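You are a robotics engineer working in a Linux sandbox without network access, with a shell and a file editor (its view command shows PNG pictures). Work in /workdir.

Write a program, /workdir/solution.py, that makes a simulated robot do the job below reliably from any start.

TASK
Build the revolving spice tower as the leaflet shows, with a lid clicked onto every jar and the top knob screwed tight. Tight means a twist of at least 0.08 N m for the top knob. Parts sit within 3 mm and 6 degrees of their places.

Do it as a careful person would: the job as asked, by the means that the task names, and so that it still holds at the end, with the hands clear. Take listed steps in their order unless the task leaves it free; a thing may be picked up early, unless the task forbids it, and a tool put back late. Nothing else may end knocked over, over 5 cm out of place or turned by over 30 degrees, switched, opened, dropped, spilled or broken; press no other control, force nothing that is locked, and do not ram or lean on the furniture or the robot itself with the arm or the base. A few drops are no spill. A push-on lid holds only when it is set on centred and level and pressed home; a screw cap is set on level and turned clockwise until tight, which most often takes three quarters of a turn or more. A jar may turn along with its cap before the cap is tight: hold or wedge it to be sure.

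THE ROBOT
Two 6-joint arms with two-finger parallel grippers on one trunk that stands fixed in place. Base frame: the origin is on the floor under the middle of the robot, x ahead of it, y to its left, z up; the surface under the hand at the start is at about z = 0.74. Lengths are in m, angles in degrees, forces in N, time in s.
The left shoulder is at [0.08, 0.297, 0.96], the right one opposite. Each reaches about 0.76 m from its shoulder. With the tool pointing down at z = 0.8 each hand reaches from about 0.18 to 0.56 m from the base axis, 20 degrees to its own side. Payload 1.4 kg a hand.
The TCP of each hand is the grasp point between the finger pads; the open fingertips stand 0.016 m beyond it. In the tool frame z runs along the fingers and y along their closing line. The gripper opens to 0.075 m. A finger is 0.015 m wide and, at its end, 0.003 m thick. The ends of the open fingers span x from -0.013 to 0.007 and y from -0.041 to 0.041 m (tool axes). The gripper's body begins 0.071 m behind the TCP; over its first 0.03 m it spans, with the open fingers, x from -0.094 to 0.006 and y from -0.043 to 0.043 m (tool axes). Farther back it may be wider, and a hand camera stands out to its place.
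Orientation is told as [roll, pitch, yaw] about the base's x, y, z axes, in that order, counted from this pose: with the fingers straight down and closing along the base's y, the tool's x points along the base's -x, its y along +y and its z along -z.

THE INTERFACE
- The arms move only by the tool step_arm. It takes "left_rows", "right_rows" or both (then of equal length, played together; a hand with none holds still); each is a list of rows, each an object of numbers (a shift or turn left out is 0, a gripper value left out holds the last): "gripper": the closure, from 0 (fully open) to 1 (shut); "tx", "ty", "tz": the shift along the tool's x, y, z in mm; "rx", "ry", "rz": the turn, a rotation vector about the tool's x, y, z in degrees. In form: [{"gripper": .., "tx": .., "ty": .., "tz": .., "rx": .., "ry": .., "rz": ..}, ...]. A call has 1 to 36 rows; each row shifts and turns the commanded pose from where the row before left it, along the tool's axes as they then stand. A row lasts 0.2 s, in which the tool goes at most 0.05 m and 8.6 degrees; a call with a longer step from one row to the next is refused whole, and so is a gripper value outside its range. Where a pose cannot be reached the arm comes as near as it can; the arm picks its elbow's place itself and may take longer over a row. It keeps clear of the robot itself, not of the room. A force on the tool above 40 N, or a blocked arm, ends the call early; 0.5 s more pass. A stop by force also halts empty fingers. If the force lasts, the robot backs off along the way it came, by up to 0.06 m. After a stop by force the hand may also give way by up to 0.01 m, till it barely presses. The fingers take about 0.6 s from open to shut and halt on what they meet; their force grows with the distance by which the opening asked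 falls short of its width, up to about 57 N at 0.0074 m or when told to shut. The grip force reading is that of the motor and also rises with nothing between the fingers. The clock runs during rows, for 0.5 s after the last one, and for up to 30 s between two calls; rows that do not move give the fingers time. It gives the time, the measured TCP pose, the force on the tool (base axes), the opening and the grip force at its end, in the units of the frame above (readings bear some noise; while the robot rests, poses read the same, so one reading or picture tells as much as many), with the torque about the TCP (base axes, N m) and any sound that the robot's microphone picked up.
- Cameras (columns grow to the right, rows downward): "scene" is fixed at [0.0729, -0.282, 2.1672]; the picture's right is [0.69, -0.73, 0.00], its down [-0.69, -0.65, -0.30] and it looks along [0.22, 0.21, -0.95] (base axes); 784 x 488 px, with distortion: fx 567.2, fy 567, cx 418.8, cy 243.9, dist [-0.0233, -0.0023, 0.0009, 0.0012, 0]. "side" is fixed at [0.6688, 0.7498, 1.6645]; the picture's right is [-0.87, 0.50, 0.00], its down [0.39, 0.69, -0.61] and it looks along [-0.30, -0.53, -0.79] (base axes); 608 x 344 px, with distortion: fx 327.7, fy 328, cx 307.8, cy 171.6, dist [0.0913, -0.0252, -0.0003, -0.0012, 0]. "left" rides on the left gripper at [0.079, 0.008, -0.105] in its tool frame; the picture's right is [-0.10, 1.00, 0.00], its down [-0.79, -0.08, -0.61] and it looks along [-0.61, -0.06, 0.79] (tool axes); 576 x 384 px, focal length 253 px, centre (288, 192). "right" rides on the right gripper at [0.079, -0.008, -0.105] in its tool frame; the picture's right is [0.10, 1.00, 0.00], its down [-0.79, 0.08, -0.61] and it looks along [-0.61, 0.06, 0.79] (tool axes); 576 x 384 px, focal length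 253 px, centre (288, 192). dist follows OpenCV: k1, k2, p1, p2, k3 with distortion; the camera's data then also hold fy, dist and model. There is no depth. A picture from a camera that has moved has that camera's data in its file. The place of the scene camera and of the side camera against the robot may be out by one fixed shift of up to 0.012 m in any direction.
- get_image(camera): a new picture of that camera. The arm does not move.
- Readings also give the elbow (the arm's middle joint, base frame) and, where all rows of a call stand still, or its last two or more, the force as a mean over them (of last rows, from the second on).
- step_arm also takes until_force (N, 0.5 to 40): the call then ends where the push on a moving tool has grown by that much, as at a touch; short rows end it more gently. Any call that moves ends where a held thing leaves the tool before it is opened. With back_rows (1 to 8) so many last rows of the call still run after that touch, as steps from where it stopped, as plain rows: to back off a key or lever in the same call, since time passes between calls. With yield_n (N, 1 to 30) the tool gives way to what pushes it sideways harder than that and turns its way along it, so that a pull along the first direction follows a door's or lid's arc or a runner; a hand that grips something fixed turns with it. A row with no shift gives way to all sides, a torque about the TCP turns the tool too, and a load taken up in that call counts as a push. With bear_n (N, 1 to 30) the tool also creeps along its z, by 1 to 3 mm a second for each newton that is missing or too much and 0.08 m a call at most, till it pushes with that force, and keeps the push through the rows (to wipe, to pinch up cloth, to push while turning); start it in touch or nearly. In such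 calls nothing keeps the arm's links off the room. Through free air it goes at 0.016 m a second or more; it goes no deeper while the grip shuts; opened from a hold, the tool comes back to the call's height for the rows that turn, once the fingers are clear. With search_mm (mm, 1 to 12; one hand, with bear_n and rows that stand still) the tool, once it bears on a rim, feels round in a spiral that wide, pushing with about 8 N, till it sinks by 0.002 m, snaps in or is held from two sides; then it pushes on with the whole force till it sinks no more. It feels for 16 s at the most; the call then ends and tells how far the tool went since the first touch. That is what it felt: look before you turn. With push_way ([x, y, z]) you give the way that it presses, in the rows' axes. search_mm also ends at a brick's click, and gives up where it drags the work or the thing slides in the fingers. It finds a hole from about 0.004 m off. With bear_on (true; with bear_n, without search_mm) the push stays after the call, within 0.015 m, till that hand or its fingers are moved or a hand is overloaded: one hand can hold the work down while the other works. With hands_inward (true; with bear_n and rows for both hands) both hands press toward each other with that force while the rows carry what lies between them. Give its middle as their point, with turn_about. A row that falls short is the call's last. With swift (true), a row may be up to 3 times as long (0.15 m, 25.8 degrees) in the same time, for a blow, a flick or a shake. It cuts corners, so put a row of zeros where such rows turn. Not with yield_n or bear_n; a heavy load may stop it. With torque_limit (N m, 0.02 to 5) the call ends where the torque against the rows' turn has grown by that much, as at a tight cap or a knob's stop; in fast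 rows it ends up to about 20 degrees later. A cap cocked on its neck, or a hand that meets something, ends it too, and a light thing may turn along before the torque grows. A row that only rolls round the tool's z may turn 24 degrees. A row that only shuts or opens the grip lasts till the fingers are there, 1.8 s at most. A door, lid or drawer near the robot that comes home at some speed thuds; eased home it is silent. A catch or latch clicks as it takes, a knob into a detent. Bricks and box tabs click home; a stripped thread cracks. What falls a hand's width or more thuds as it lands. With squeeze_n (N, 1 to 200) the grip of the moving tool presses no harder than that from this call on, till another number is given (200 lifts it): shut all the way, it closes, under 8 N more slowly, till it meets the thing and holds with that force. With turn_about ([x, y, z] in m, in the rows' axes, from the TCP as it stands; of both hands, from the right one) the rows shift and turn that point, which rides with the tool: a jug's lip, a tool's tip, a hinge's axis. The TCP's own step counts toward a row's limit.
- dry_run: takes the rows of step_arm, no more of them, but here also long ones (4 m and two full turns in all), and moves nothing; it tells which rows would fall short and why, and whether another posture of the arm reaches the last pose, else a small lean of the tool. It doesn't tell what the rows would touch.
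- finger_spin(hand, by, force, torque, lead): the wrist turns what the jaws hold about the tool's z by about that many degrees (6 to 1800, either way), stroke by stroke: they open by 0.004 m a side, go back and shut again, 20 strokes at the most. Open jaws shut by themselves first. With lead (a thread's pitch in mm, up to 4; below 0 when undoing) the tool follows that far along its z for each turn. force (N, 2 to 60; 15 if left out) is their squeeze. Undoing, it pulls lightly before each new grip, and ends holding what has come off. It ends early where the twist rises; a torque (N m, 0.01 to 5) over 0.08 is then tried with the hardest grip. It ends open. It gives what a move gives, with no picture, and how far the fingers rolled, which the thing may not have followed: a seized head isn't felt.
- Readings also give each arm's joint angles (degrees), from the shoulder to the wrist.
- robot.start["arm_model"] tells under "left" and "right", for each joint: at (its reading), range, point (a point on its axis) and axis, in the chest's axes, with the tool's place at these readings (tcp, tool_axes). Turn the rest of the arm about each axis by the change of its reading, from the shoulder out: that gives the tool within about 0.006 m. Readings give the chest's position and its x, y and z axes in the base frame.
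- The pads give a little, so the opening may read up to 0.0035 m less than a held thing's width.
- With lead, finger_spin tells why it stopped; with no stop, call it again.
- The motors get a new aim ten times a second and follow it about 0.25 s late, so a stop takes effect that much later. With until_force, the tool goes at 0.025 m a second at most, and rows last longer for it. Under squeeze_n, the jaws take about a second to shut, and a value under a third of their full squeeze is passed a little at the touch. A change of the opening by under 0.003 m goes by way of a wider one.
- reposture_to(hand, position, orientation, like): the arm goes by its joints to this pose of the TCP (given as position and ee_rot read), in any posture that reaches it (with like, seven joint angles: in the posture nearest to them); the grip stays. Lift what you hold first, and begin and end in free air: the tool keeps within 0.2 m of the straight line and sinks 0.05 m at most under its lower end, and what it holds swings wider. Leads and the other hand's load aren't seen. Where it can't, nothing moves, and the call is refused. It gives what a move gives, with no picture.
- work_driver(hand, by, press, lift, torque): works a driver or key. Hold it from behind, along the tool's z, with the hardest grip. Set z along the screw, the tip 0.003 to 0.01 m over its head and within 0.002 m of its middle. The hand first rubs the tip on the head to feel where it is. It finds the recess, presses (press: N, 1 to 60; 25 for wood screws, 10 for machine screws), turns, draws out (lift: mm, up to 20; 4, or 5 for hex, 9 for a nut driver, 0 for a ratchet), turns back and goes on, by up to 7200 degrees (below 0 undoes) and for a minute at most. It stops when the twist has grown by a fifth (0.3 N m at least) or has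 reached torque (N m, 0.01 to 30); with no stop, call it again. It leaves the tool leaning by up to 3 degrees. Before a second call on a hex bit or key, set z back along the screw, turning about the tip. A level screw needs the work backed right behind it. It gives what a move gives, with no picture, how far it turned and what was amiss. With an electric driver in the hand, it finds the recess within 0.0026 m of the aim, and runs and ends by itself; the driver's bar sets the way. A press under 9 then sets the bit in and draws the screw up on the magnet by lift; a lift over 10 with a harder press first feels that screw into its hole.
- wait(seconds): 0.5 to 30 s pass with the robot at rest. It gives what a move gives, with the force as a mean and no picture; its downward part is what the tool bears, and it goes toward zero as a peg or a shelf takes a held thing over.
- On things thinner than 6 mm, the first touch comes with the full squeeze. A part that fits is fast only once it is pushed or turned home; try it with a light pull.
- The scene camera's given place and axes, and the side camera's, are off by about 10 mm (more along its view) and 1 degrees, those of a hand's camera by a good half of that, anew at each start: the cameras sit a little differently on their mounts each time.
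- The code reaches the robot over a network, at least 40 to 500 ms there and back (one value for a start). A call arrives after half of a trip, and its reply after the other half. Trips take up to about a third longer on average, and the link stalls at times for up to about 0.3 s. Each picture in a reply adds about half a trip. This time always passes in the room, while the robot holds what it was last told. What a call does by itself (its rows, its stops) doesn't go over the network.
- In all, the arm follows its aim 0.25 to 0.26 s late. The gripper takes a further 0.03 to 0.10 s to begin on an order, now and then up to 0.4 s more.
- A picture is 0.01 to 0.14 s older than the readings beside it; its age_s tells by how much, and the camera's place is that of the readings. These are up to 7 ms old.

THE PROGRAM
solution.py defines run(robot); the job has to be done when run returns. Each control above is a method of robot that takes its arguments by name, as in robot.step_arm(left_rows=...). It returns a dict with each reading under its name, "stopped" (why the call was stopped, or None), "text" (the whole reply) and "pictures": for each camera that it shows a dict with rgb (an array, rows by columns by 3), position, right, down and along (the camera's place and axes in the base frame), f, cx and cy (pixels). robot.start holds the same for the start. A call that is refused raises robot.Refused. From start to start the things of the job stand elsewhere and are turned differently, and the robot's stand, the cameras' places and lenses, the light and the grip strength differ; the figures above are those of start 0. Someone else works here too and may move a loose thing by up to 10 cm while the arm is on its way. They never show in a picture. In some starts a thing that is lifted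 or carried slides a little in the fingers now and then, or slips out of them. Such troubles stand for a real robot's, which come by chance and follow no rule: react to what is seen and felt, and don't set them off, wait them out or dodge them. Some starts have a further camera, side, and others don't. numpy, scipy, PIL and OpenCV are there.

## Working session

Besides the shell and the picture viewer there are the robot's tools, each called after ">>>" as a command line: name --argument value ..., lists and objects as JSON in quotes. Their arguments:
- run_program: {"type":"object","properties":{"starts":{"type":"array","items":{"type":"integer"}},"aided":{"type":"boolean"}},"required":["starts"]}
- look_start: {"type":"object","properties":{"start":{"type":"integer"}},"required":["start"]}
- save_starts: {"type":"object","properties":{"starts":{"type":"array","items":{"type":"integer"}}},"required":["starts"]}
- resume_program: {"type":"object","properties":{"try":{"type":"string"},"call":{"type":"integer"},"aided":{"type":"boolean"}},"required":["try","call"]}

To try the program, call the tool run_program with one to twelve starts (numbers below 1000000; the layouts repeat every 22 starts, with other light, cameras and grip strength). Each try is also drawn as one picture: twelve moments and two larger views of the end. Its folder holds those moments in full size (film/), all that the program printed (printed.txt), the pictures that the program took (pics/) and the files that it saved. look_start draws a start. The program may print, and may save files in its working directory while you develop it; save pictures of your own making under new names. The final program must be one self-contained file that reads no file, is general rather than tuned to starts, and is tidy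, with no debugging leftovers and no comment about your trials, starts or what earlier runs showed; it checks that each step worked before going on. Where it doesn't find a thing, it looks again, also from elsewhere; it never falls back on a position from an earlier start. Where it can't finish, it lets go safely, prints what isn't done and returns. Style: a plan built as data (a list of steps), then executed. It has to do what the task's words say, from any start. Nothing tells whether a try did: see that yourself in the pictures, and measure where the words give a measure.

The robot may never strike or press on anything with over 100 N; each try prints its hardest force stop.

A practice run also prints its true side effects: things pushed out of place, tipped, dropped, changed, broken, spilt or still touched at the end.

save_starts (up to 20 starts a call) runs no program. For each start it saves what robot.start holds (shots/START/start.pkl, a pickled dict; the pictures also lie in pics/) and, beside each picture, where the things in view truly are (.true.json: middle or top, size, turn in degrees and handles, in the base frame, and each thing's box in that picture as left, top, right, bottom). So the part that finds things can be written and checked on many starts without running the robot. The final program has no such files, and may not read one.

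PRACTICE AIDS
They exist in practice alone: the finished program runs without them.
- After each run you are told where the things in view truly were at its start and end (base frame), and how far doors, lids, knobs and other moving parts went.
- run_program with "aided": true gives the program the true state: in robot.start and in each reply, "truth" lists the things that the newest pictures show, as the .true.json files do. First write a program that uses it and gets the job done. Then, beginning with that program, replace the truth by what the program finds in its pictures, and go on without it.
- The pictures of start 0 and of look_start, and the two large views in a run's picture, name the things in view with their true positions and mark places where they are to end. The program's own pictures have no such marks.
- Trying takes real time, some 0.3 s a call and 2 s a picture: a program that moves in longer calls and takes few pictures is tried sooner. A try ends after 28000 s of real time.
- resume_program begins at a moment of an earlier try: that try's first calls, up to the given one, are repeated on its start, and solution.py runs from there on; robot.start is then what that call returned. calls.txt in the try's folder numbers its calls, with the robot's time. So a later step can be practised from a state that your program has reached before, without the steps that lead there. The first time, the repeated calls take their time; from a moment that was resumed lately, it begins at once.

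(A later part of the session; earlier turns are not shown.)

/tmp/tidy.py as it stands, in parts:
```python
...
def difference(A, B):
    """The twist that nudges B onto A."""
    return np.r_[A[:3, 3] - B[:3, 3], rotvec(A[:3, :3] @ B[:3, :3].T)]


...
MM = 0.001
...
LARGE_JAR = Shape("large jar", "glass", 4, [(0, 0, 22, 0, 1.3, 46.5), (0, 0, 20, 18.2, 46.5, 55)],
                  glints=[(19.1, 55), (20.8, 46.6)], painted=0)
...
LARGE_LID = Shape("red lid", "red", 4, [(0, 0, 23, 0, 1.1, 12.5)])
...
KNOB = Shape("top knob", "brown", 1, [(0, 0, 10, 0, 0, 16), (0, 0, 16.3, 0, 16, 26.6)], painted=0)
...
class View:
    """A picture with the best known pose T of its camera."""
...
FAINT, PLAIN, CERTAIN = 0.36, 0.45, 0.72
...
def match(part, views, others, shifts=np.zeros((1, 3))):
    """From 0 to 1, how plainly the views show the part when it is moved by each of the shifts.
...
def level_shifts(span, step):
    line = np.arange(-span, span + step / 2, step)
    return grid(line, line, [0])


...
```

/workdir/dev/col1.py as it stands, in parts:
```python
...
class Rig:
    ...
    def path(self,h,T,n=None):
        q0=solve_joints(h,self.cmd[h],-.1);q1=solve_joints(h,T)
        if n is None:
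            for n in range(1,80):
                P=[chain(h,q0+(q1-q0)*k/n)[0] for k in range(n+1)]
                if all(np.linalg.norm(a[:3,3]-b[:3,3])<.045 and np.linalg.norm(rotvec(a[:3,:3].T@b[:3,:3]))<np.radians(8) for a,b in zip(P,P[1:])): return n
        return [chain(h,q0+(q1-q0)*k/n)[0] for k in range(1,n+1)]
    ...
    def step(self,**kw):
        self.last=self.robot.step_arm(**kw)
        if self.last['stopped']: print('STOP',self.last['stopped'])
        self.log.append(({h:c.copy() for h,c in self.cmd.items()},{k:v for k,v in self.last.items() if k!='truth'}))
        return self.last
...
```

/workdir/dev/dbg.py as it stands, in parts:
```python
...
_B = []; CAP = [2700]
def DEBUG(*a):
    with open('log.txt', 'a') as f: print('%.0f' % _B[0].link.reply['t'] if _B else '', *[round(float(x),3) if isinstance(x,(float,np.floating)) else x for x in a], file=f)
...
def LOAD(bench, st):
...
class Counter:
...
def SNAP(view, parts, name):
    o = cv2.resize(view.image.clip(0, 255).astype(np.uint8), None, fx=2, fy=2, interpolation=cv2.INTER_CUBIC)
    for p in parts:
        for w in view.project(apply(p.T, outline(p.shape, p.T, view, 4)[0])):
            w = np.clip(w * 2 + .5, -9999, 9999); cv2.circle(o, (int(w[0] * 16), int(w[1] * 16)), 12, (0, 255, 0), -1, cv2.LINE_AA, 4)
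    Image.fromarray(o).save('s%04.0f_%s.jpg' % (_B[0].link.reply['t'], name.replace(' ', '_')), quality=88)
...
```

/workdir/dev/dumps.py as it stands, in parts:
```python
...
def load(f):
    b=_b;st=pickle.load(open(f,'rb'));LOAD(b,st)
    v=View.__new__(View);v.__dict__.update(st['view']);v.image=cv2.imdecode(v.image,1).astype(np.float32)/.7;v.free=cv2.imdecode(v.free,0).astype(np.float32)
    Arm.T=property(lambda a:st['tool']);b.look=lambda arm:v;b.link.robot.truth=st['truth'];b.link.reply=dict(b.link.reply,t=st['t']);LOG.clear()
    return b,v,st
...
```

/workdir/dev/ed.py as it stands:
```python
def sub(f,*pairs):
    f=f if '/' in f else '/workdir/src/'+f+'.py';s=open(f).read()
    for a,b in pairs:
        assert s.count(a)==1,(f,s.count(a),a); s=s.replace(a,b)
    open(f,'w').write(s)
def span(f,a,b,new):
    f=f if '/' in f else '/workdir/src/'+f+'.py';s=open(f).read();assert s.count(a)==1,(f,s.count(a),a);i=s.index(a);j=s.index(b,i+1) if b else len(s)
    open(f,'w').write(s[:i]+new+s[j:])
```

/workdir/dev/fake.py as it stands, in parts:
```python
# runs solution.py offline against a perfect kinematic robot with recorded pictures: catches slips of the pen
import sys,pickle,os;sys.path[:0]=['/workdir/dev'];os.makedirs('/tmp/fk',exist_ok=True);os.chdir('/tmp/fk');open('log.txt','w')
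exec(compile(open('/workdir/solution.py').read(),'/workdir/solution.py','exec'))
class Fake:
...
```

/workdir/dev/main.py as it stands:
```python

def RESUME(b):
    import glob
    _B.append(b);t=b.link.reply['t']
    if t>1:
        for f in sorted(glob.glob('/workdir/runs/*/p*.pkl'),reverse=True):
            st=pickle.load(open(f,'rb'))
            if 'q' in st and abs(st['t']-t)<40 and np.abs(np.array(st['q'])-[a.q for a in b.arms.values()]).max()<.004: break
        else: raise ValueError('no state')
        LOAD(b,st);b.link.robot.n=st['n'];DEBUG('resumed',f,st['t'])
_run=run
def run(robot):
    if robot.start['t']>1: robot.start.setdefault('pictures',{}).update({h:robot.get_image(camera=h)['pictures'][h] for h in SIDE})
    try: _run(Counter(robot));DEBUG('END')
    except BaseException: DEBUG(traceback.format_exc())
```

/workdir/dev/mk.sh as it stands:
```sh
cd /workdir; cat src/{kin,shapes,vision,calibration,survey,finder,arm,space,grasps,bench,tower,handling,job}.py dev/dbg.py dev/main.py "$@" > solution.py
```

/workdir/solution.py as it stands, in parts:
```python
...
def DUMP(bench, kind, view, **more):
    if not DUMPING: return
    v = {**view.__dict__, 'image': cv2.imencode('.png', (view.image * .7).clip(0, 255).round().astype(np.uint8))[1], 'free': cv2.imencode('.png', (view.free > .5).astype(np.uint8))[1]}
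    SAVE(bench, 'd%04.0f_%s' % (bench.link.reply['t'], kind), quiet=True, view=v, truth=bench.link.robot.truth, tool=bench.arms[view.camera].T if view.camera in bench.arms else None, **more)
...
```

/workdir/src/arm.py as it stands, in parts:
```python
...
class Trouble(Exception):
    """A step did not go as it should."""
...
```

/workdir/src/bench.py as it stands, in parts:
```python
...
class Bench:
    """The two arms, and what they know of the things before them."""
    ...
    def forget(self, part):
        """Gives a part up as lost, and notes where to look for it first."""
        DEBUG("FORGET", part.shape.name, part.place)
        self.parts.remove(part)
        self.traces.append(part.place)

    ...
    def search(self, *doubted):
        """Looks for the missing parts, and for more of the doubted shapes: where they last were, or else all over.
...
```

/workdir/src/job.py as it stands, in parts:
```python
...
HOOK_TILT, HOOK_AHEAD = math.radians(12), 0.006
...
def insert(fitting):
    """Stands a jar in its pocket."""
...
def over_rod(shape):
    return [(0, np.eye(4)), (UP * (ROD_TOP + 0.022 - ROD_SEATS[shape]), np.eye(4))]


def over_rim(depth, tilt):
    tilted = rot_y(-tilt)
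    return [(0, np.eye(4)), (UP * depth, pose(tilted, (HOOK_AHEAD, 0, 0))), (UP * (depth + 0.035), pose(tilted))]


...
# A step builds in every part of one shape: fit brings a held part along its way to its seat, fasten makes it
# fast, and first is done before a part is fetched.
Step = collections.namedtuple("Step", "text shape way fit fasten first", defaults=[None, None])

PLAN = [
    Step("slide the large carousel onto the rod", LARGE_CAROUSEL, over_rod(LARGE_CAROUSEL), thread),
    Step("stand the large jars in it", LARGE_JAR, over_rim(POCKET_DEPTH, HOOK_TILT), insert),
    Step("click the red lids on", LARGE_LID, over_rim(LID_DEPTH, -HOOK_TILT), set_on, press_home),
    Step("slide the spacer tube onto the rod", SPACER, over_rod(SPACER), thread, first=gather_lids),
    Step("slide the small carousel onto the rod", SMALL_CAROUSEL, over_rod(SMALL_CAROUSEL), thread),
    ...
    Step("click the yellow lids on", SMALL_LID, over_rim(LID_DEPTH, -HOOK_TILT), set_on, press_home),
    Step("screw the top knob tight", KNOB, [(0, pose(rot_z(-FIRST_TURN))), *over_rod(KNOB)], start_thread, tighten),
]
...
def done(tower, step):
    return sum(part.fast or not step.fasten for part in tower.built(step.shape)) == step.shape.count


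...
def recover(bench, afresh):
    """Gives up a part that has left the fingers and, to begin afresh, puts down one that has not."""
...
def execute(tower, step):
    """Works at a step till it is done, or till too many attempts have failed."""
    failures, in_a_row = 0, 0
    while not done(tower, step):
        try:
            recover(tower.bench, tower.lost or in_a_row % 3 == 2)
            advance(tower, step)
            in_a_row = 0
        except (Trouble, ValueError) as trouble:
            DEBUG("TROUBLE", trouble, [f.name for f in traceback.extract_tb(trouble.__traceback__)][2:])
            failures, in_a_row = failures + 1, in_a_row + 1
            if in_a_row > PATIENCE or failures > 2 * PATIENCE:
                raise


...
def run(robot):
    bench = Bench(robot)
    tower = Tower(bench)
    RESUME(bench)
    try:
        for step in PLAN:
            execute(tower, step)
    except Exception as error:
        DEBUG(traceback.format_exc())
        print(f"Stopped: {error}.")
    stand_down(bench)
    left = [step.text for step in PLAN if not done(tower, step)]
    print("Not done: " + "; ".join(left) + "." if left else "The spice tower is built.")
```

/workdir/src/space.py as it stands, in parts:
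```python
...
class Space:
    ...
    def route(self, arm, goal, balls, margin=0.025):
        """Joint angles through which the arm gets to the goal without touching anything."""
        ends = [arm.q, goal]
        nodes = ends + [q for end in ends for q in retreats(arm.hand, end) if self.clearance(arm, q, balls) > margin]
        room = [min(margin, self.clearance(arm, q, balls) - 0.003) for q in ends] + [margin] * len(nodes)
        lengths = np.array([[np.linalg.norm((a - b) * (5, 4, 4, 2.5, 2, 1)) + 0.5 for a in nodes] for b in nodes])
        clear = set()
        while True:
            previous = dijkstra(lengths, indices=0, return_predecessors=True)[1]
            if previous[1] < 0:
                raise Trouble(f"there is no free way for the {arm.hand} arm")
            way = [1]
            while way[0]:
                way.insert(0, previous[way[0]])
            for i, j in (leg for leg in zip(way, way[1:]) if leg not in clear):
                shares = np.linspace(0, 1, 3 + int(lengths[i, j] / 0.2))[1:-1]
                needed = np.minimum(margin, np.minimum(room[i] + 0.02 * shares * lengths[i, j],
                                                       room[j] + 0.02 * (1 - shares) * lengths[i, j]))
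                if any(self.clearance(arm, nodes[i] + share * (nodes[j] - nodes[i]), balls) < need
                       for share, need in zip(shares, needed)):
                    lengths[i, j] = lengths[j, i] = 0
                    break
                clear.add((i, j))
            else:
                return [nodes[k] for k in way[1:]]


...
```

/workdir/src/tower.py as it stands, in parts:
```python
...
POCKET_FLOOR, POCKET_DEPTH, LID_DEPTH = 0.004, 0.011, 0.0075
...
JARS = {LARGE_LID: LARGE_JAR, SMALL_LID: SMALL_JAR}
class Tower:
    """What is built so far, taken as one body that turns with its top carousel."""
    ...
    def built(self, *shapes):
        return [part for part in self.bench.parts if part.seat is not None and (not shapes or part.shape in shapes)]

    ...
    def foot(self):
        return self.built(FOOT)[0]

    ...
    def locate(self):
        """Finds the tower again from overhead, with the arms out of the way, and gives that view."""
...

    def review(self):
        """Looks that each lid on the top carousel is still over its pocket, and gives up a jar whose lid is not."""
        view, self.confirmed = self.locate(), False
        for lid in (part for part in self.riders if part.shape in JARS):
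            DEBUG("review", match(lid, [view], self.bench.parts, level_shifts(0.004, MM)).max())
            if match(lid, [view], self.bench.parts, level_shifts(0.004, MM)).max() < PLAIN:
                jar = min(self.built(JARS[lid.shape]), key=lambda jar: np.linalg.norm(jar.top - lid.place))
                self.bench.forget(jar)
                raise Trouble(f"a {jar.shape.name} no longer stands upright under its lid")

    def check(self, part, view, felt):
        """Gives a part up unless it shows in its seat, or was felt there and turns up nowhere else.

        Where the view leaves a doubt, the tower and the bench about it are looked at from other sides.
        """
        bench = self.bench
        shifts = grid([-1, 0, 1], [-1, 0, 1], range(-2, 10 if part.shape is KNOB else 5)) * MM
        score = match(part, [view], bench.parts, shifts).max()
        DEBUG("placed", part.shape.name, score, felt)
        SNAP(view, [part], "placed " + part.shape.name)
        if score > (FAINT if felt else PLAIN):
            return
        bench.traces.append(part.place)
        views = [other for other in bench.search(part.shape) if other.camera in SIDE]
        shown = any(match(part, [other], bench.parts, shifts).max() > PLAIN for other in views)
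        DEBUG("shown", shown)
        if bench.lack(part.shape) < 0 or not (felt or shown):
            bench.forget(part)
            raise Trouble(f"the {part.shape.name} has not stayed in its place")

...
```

```bash
cd /workdir; cat > /tmp/e.py <<'E'
import sys; sys.path.insert(0,'/workdir/dev')
from ed import *
span('tower','    def review(self):','    def check(','''    def review(self):
        """Gives up each jar of the top carousel whose lid, seen from overhead, is no longer above its pocket."""
        view, self.confirmed = self.locate(), False
        for lid in (part for part in self.riders if part.shape in JARS):
            DEBUG("review", match(lid, [view], self.bench.parts, level_shifts(0.004, MM)).max())
            if match(lid, [view], self.bench.parts, level_shifts(0.004, MM)).max() < FAINT:
                self.bench.forget(min(self.built(JARS[lid.shape]), key=lambda jar: np.linalg.norm(jar.top - lid.place)))

''')
sub('job',('''# fast, and first is done before a part is fetched.
Step = collections.namedtuple("Step", "text shape way fit fasten first", defaults=[None, None])
''','''# fast, first is done before a part is fetched, and last once all of them are in.
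Step = collections.namedtuple("Step", "text shape way fit fasten first last", defaults=[None, None, None])
'''),
('''LARGE_LID, over_rim(LID_DEPTH, -HOOK_TILT), set_on, press_home),''','''LARGE_LID, over_rim(LID_DEPTH, -HOOK_TILT), set_on, press_home, last=Tower.review),'''),
('''*over_rod(KNOB)], start_thread, tighten),''','''*over_rod(KNOB)], start_thread, tighten,
         last=Tower.review),'''),
('''    while not done(tower, step):
        try:
            recover(''','''    while True:
        try:
            if done(tower, step):
                return step.last and step.last(tower)
            recover('''),
('''        for step in PLAN:
            execute(tower, step)
''','''        for count, step in enumerate(PLAN):
            execute(tower, step)
            if not all(done(tower, earlier) for earlier in PLAN[:count]):
                raise Trouble("an earlier step has come undone")
'''))
E
python3 /tmp/e.py; bash dev/mk.sh; cat > /tmp/rv2.py <<'E'
import sys,glob,json,re; sys.argv=['x']
exec(open('/workdir/dev/fake.py').read().split("if __name__")[0])
DUMPING=False; SNAP=lambda *a:0
for r in sorted(glob.glob('/workdir/runs/02[79]_*')+glob.glob('/workdir/runs/03[01]_*')):
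    m=re.search(r'(\d+) overhead',open(r+'/log.txt').read())
    if not m: continue
    d=pickle.load(open(r+'/d%04d_tower.pkl'%int(m[1]),'rb'))
    if d['view']['camera']!='scene': print(r,'not scene'); continue
    b=Bench(Counter(Fake())); _B[:]=[b]; LOAD(b,pickle.load(open(r+'/p10.pkl','rb'))); b.out=None; t=Tower(b)
    v=View.__new__(View); v.__dict__.update(d['view']); v.image=np.float32(cv2.imdecode(v.image,-1))/.7; v.free=np.float32(cv2.imdecode(v.free,-1))
    b.look_down=lambda:v; T=t.foot.T; t.review()
    print(r[-12:],[round(float(match(l,[v],b.parts,level_shifts(.004,MM)).max()),2) for l in t.built(LARGE_LID)],len(t.built(LARGE_JAR)),(difference(t.foot.T,T)*([1e3]*3+[57.3]*3))[[0,1,2,5]].round(1),flush=True)
E
python3 /tmp/rv2.py
sed -i "s#os.makedirs('/tmp/fk',exist_ok=True);os.chdir('/tmp/fk')#D='/tmp/fk'+(sys.argv[1:] or [''])[0];os.makedirs(D,exist_ok=True);os.chdir(D)#" dev/fake.py
time python3 dev/fake.py 029_start179 p01 | grep -E "TROUBLE|built|Not done|plan|real|review" | cut -c1-170
```

```text
031_start173 [0.86, 0.86, 0.86, 0.86] 4 [-2.  -0.7 -0.2 -0.7]
031_start174 [0.85, 0.85, 0.85, 0.86] 4 [-0.7  0.3 -0.3 -0.3]
031_start175 [0.86, 0.86, 0.86, 0.86] 4 [-0.3 -1.1  0.4 -0.3]
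031_start192 [0.87, 0.87, 0.87, 0.87] 4 [ 0.2 -0.8  0.8 -0.4]
031_start193 [0.85, 0.85, 0.85, 0.85] 4 [ 1.  -0.4 -0.3  0.3]
031_start209 [0.87, 0.87, 0.86, 0.87] 4 [ 1.5  0.3 -0.9  0.2]
The spice tower is built.
0 plan large carousel [0.48 0.23 0.75] [-0. -0.  1.] 3.104 [('left', 36, 36, 36)]
48 plan large jar [0.34 0.21 0.75] [0. 0. 1.] 2.818 [('right', 40, 40, 40)]
121 TROUBLE in fit Trouble: the large jar does not go into its place
125 plan large jar [0.23 0.2  0.74] [-0. -0.  1.] 5.057 [('right', 40, 40, 40)]
143 plan large jar [0.23 0.2  0.74] [-0. -0.  1.] 4.057 [('right', 40, 40, 40)]
202 TROUBLE in fit Trouble: the large jar does not go into its place
207 plan large jar [0.21 0.06 0.74] [-0. -0.  1.] 5.844 [('right', 48, 48, 48)]
226 plan large jar [0.21 0.06 0.74] [-0. -0.  1.] 4.844 [('right', 48, 48, 48)]
287 TROUBLE in fit Trouble: the large jar does not go into its place
291 plan large jar [0.25 0.29 0.75] [-0.25 -0.    0.97] 5.887 [('right', 52, 44, 52)]
310 plan large jar [0.25 0.29 0.75] [-0.25 -0.    0.97] 4.887 [('right', 52, 44, 52)]
372 TROUBLE in fit Trouble: the large jar does not go into its place
376 plan red lid [0.5  0.37 0.75] [-0. -0.  1.] 2.841 [('left', 40, 40, 40)]
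409 plan red lid [0.64 0.32 0.74] [-0.  0.  1.] 3.846 [('left', 40, 40, 40)]
427 plan red lid [0.64 0.32 0.74] [-0.  0.  1.] 2.846 [('left', 40, 40, 40)]
455 plan red lid [0.46 0.5  0.74] [0. 0. 1.] 3.847 [('left', 40, 40, 40)]
473 plan red lid [0.46 0.5  0.74] [0. 0. 1.] 2.847 [('left', 40, 40, 40)]
501 plan red lid [0.23 0.38 0.74] [-0.  0.  1.] 5.695 [('left', -28, -28, -28), ('right', 44, 44, 44)]
522 plan red lid [0.32 0.26 0.75] [-0. -0.  1.] 2.991 [('right', 44, 44, 44)]
568 review 0.8
568 review 0.8
568 review 0.8
568 review 0.8
568 plan spacer tube [ 0.23 -0.14  0.74] [-0.  0.  1.] 4.624 [('left', 44, 44, 44)]
620 plan small carousel [ 0.48 -0.15  0.75] [-0. -0.  1.] 2.75 [('right', 36, 36, 36)]
668 plan small jar [ 0.5  -0.27  0.75] [-0. -0.  1.] 2.717 [('right', 16, 16, 16)]
725 TROUBLE in fit Trouble: the small jar does not go into its place
729 plan small jar [0.32 0.08 0.75] [0. 0. 1.] 2.755 [('left', 28, 28, 28)]
795 TROUBLE in fit Trouble: the small jar does not go into its place
800 plan small jar [ 0.31 -0.4   0.74] [-0.  0.  1.] 3.816 [('right', 16, 16, 16)]
819 plan small jar [ 0.31 -0.4   0.74] [-0.  0.  1.] 2.819 [('right', 16, 16, 16)]
884 TROUBLE in fit Trouble: the small jar does not go into its place
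889 plan small jar [ 0.23 -0.08  0.74] [-0. -0.  1.] 4.707 [('right', 20, 20, 20)]
907 plan small jar [ 0.23 -0.08  0.74] [-0. -0.  1.] 3.707 [('right', 20, 20, 20)]
965 TROUBLE in fit Trouble: the small jar does not go into its place
969 plan yellow lid [ 0.43 -0.26  0.75] [-0.  0.  1.] 2.742 [('right', 36, 36, 36)]
994 plan yellow lid [ 0.35 -0.16  0.75] [-0. -0.  1.] 2.774 [('left', 24, 24, 24)]
1034 plan yellow lid [ 0.7  -0.26  0.74] [-0. -0.  1.] 4.668 [('right', 52, 52, 52)]
1053 plan yellow lid [ 0.7  -0.26  0.74] [-0. -0.  1.] 3.668 [('right', 52, 52, 52)]
1094 plan yellow lid [ 0.25 -0.32  0.75] [-0.23 -0.    0.97] 6.402 [('left', 52, 46, 52)]
1113 plan yellow lid [ 0.25 -0.32  0.75] [-0.23 -0.    0.97] 6.402 [('left', 52, 46, 52)]
1133 plan yellow lid [ 0.25 -0.32  0.75] [-0.23 -0.    0.97] 5.402 [('left', 52, 46, 52)]
1177 plan top knob [0.22 0.13 0.74] [ 0. -0.  1.] 3.969 [('right', 32, 32, 32)]
1320 TROUBLE in fit Trouble: the top knob does not go into its place
1633 review 0.8
1633 review 0.8
1633 review 0.8
1633 review 0.8
 real 108.3234372138977
real	1m48.669s
user	1m48.318s
sys	0m0.544s
```

```bash
cd /workdir; mkdir -p /tmp/fo; ls -d runs/02[79]_* runs/03[01]_* | xargs -n1 basename | grep -v -E "start(179|183)" | OMP_NUM_THREADS=1 OPENBLAS_NUM_THREADS=1 xargs -P2 -I{} sh -c 'timeout 420 python3 dev/fake.py {} p01 > /tmp/fo/{}.txt 2>&1'
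```

```text
(no output)
```

```bash
cd /workdir; for f in /tmp/fo/*.txt; do n=$(basename $f .txt); echo "$n $(head -1 $f | cut -c1-60) | plans $(grep -c ' plan ' $f) multi $(grep ' plan ' $f | grep -c '), (') (was $(grep ' plan ' runs/$n/log.txt | grep -c '), (')) touch $(grep -c ' touch ' $f) (was $(grep -c ' touch ' runs/$n/log.txt)) | $(grep TROUBLE $f | grep -v 'in fit' | cut -d' ' -f3-9 | sort | uniq -c | tr '\n' ';')"; done
```

```text
027_start172 The spice tower is built. | plans 30 multi 0 (was 2) touch 0 (was 0) | 
027_start176 The spice tower is built. | plans 32 multi 1 (was 1) touch 0 (was 0) | 
027_start180 Stopped: a yellow lid is not to be seen. | plans 30 multi 0 (was 0) touch 1 (was 1) |       9 a yellow lid is not to be;
027_start182 The spice tower is built. | plans 35 multi 1 (was 1) touch 0 (was 0) | 
027_start189 Stopped: a yellow lid is not to be seen. | plans 30 multi 0 (was 1) touch 1 (was 2) |       9 a yellow lid is not to be;
027_start190 Stopped: a red lid is not to be seen. | plans 17 multi 3 (was 6) touch 1 (was 3) |       9 a red lid is not to be;
029_start177 The spice tower is built. | plans 33 multi 1 (was 2) touch 0 (was 1) | 
029_start178 The spice tower is built. | plans 33 multi 1 (was 1) touch 0 (was 0) | 
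029_start181 The spice tower is built. | plans 33 multi 0 (was 0) touch 0 (was 0) | 
029_start184 The spice tower is built. | plans 31 multi 0 (was 0) touch 0 (was 0) | 
030_start185 Stopped: a yellow lid is not to be seen. | plans 29 multi 0 (was 0) touch 1 (was 1) |       9 a yellow lid is not to be;
030_start186 The spice tower is built. | plans 30 multi 0 (was 0) touch 0 (was 1) | 
030_start187 The spice tower is built. | plans 32 multi 0 (was 0) touch 0 (was 0) | 
030_start188 The spice tower is built. | plans 34 multi 2 (was 2) touch 0 (was 0) | 
030_start191 The spice tower is built. | plans 37 multi 3 (was 3) touch 0 (was 0) | 
030_start205 The spice tower is built. | plans 32 multi 0 (was 0) touch 0 (was 0) | 
031_start173 The spice tower is built. | plans 32 multi 0 (was 0) touch 0 (was 0) | 
031_start174 Stopped: a red lid is not to be seen. | plans 13 multi 0 (was 0) touch 1 (was 1) |       9 a red lid is not to be;
031_start175 The spice tower is built. | plans 31 multi 0 (was 0) touch 0 (was 0) | 
031_start192 The spice tower is built. | plans 34 multi 0 (was 0) touch 0 (was 1) | 
031_start193 The spice tower is built. | plans 32 multi 0 (was 0) touch 0 (was 0) | 
031_start209 The spice tower is built. | plans 32 multi 0 (was 0) touch 0 (was 1) | 
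```

```bash
cd /workdir; cp -r src old/src035; python3 dev/tidy.py && python3 -c "import solution; print(len(solution.PLAN))" && grep -c "DEBUG\|SNAP\|DUMP" solution.py; sed -n '/^def execute/,$p' solution.py; sed -n '/    def review/,/    def check/p' solution.py
```

```text
unused in in_sight view
long lines []
2625 lines
8
0
def execute(tower, step):
    """Works at a step till it is done, or till too many attempts have failed."""
    failures, in_a_row = 0, 0
    while True:
        try:
            if done(tower, step):
                return step.last and step.last(tower)
            recover(tower.bench, tower.lost or in_a_row % 3 == 2)
            advance(tower, step)
            in_a_row = 0
        except (Trouble, ValueError) as trouble:
            failures, in_a_row = failures + 1, in_a_row + 1
            if in_a_row > PATIENCE or failures > 2 * PATIENCE:
                raise


def stand_down(bench):
    """Puts down whatever is held and takes the hands clear of the work."""
    for _ in range(3):
        with contextlib.suppress(Trouble, ValueError):
            recover(bench, True)
            bench.park()
            return


def run(robot):
    bench = Bench(robot)
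    tower = Tower(bench)
    try:
        for count, step in enumerate(PLAN):
            execute(tower, step)
            if not all(done(tower, earlier) for earlier in PLAN[:count]):
                raise Trouble("an earlier step has come undone")
    except Exception as error:
        print(f"Stopped: {error}.")
    stand_down(bench)
    left = [step.text for step in PLAN if not done(tower, step)]
    print("Not done: " + "; ".join(left) + "." if left else "The spice tower is built.")
    def review(self):
        """Gives up each jar of the top carousel whose lid, seen from overhead, is no longer above its pocket."""
        view, self.confirmed = self.locate(), False
        for lid in (part for part in self.riders if part.shape in JARS):
            if match(lid, [view], self.bench.parts, level_shifts(0.004, MM)).max() < FAINT:
                self.bench.forget(min(self.built(JARS[lid.shape]), key=lambda jar: np.linalg.norm(jar.top - lid.place)))

    def check(self, part, view, felt):
```

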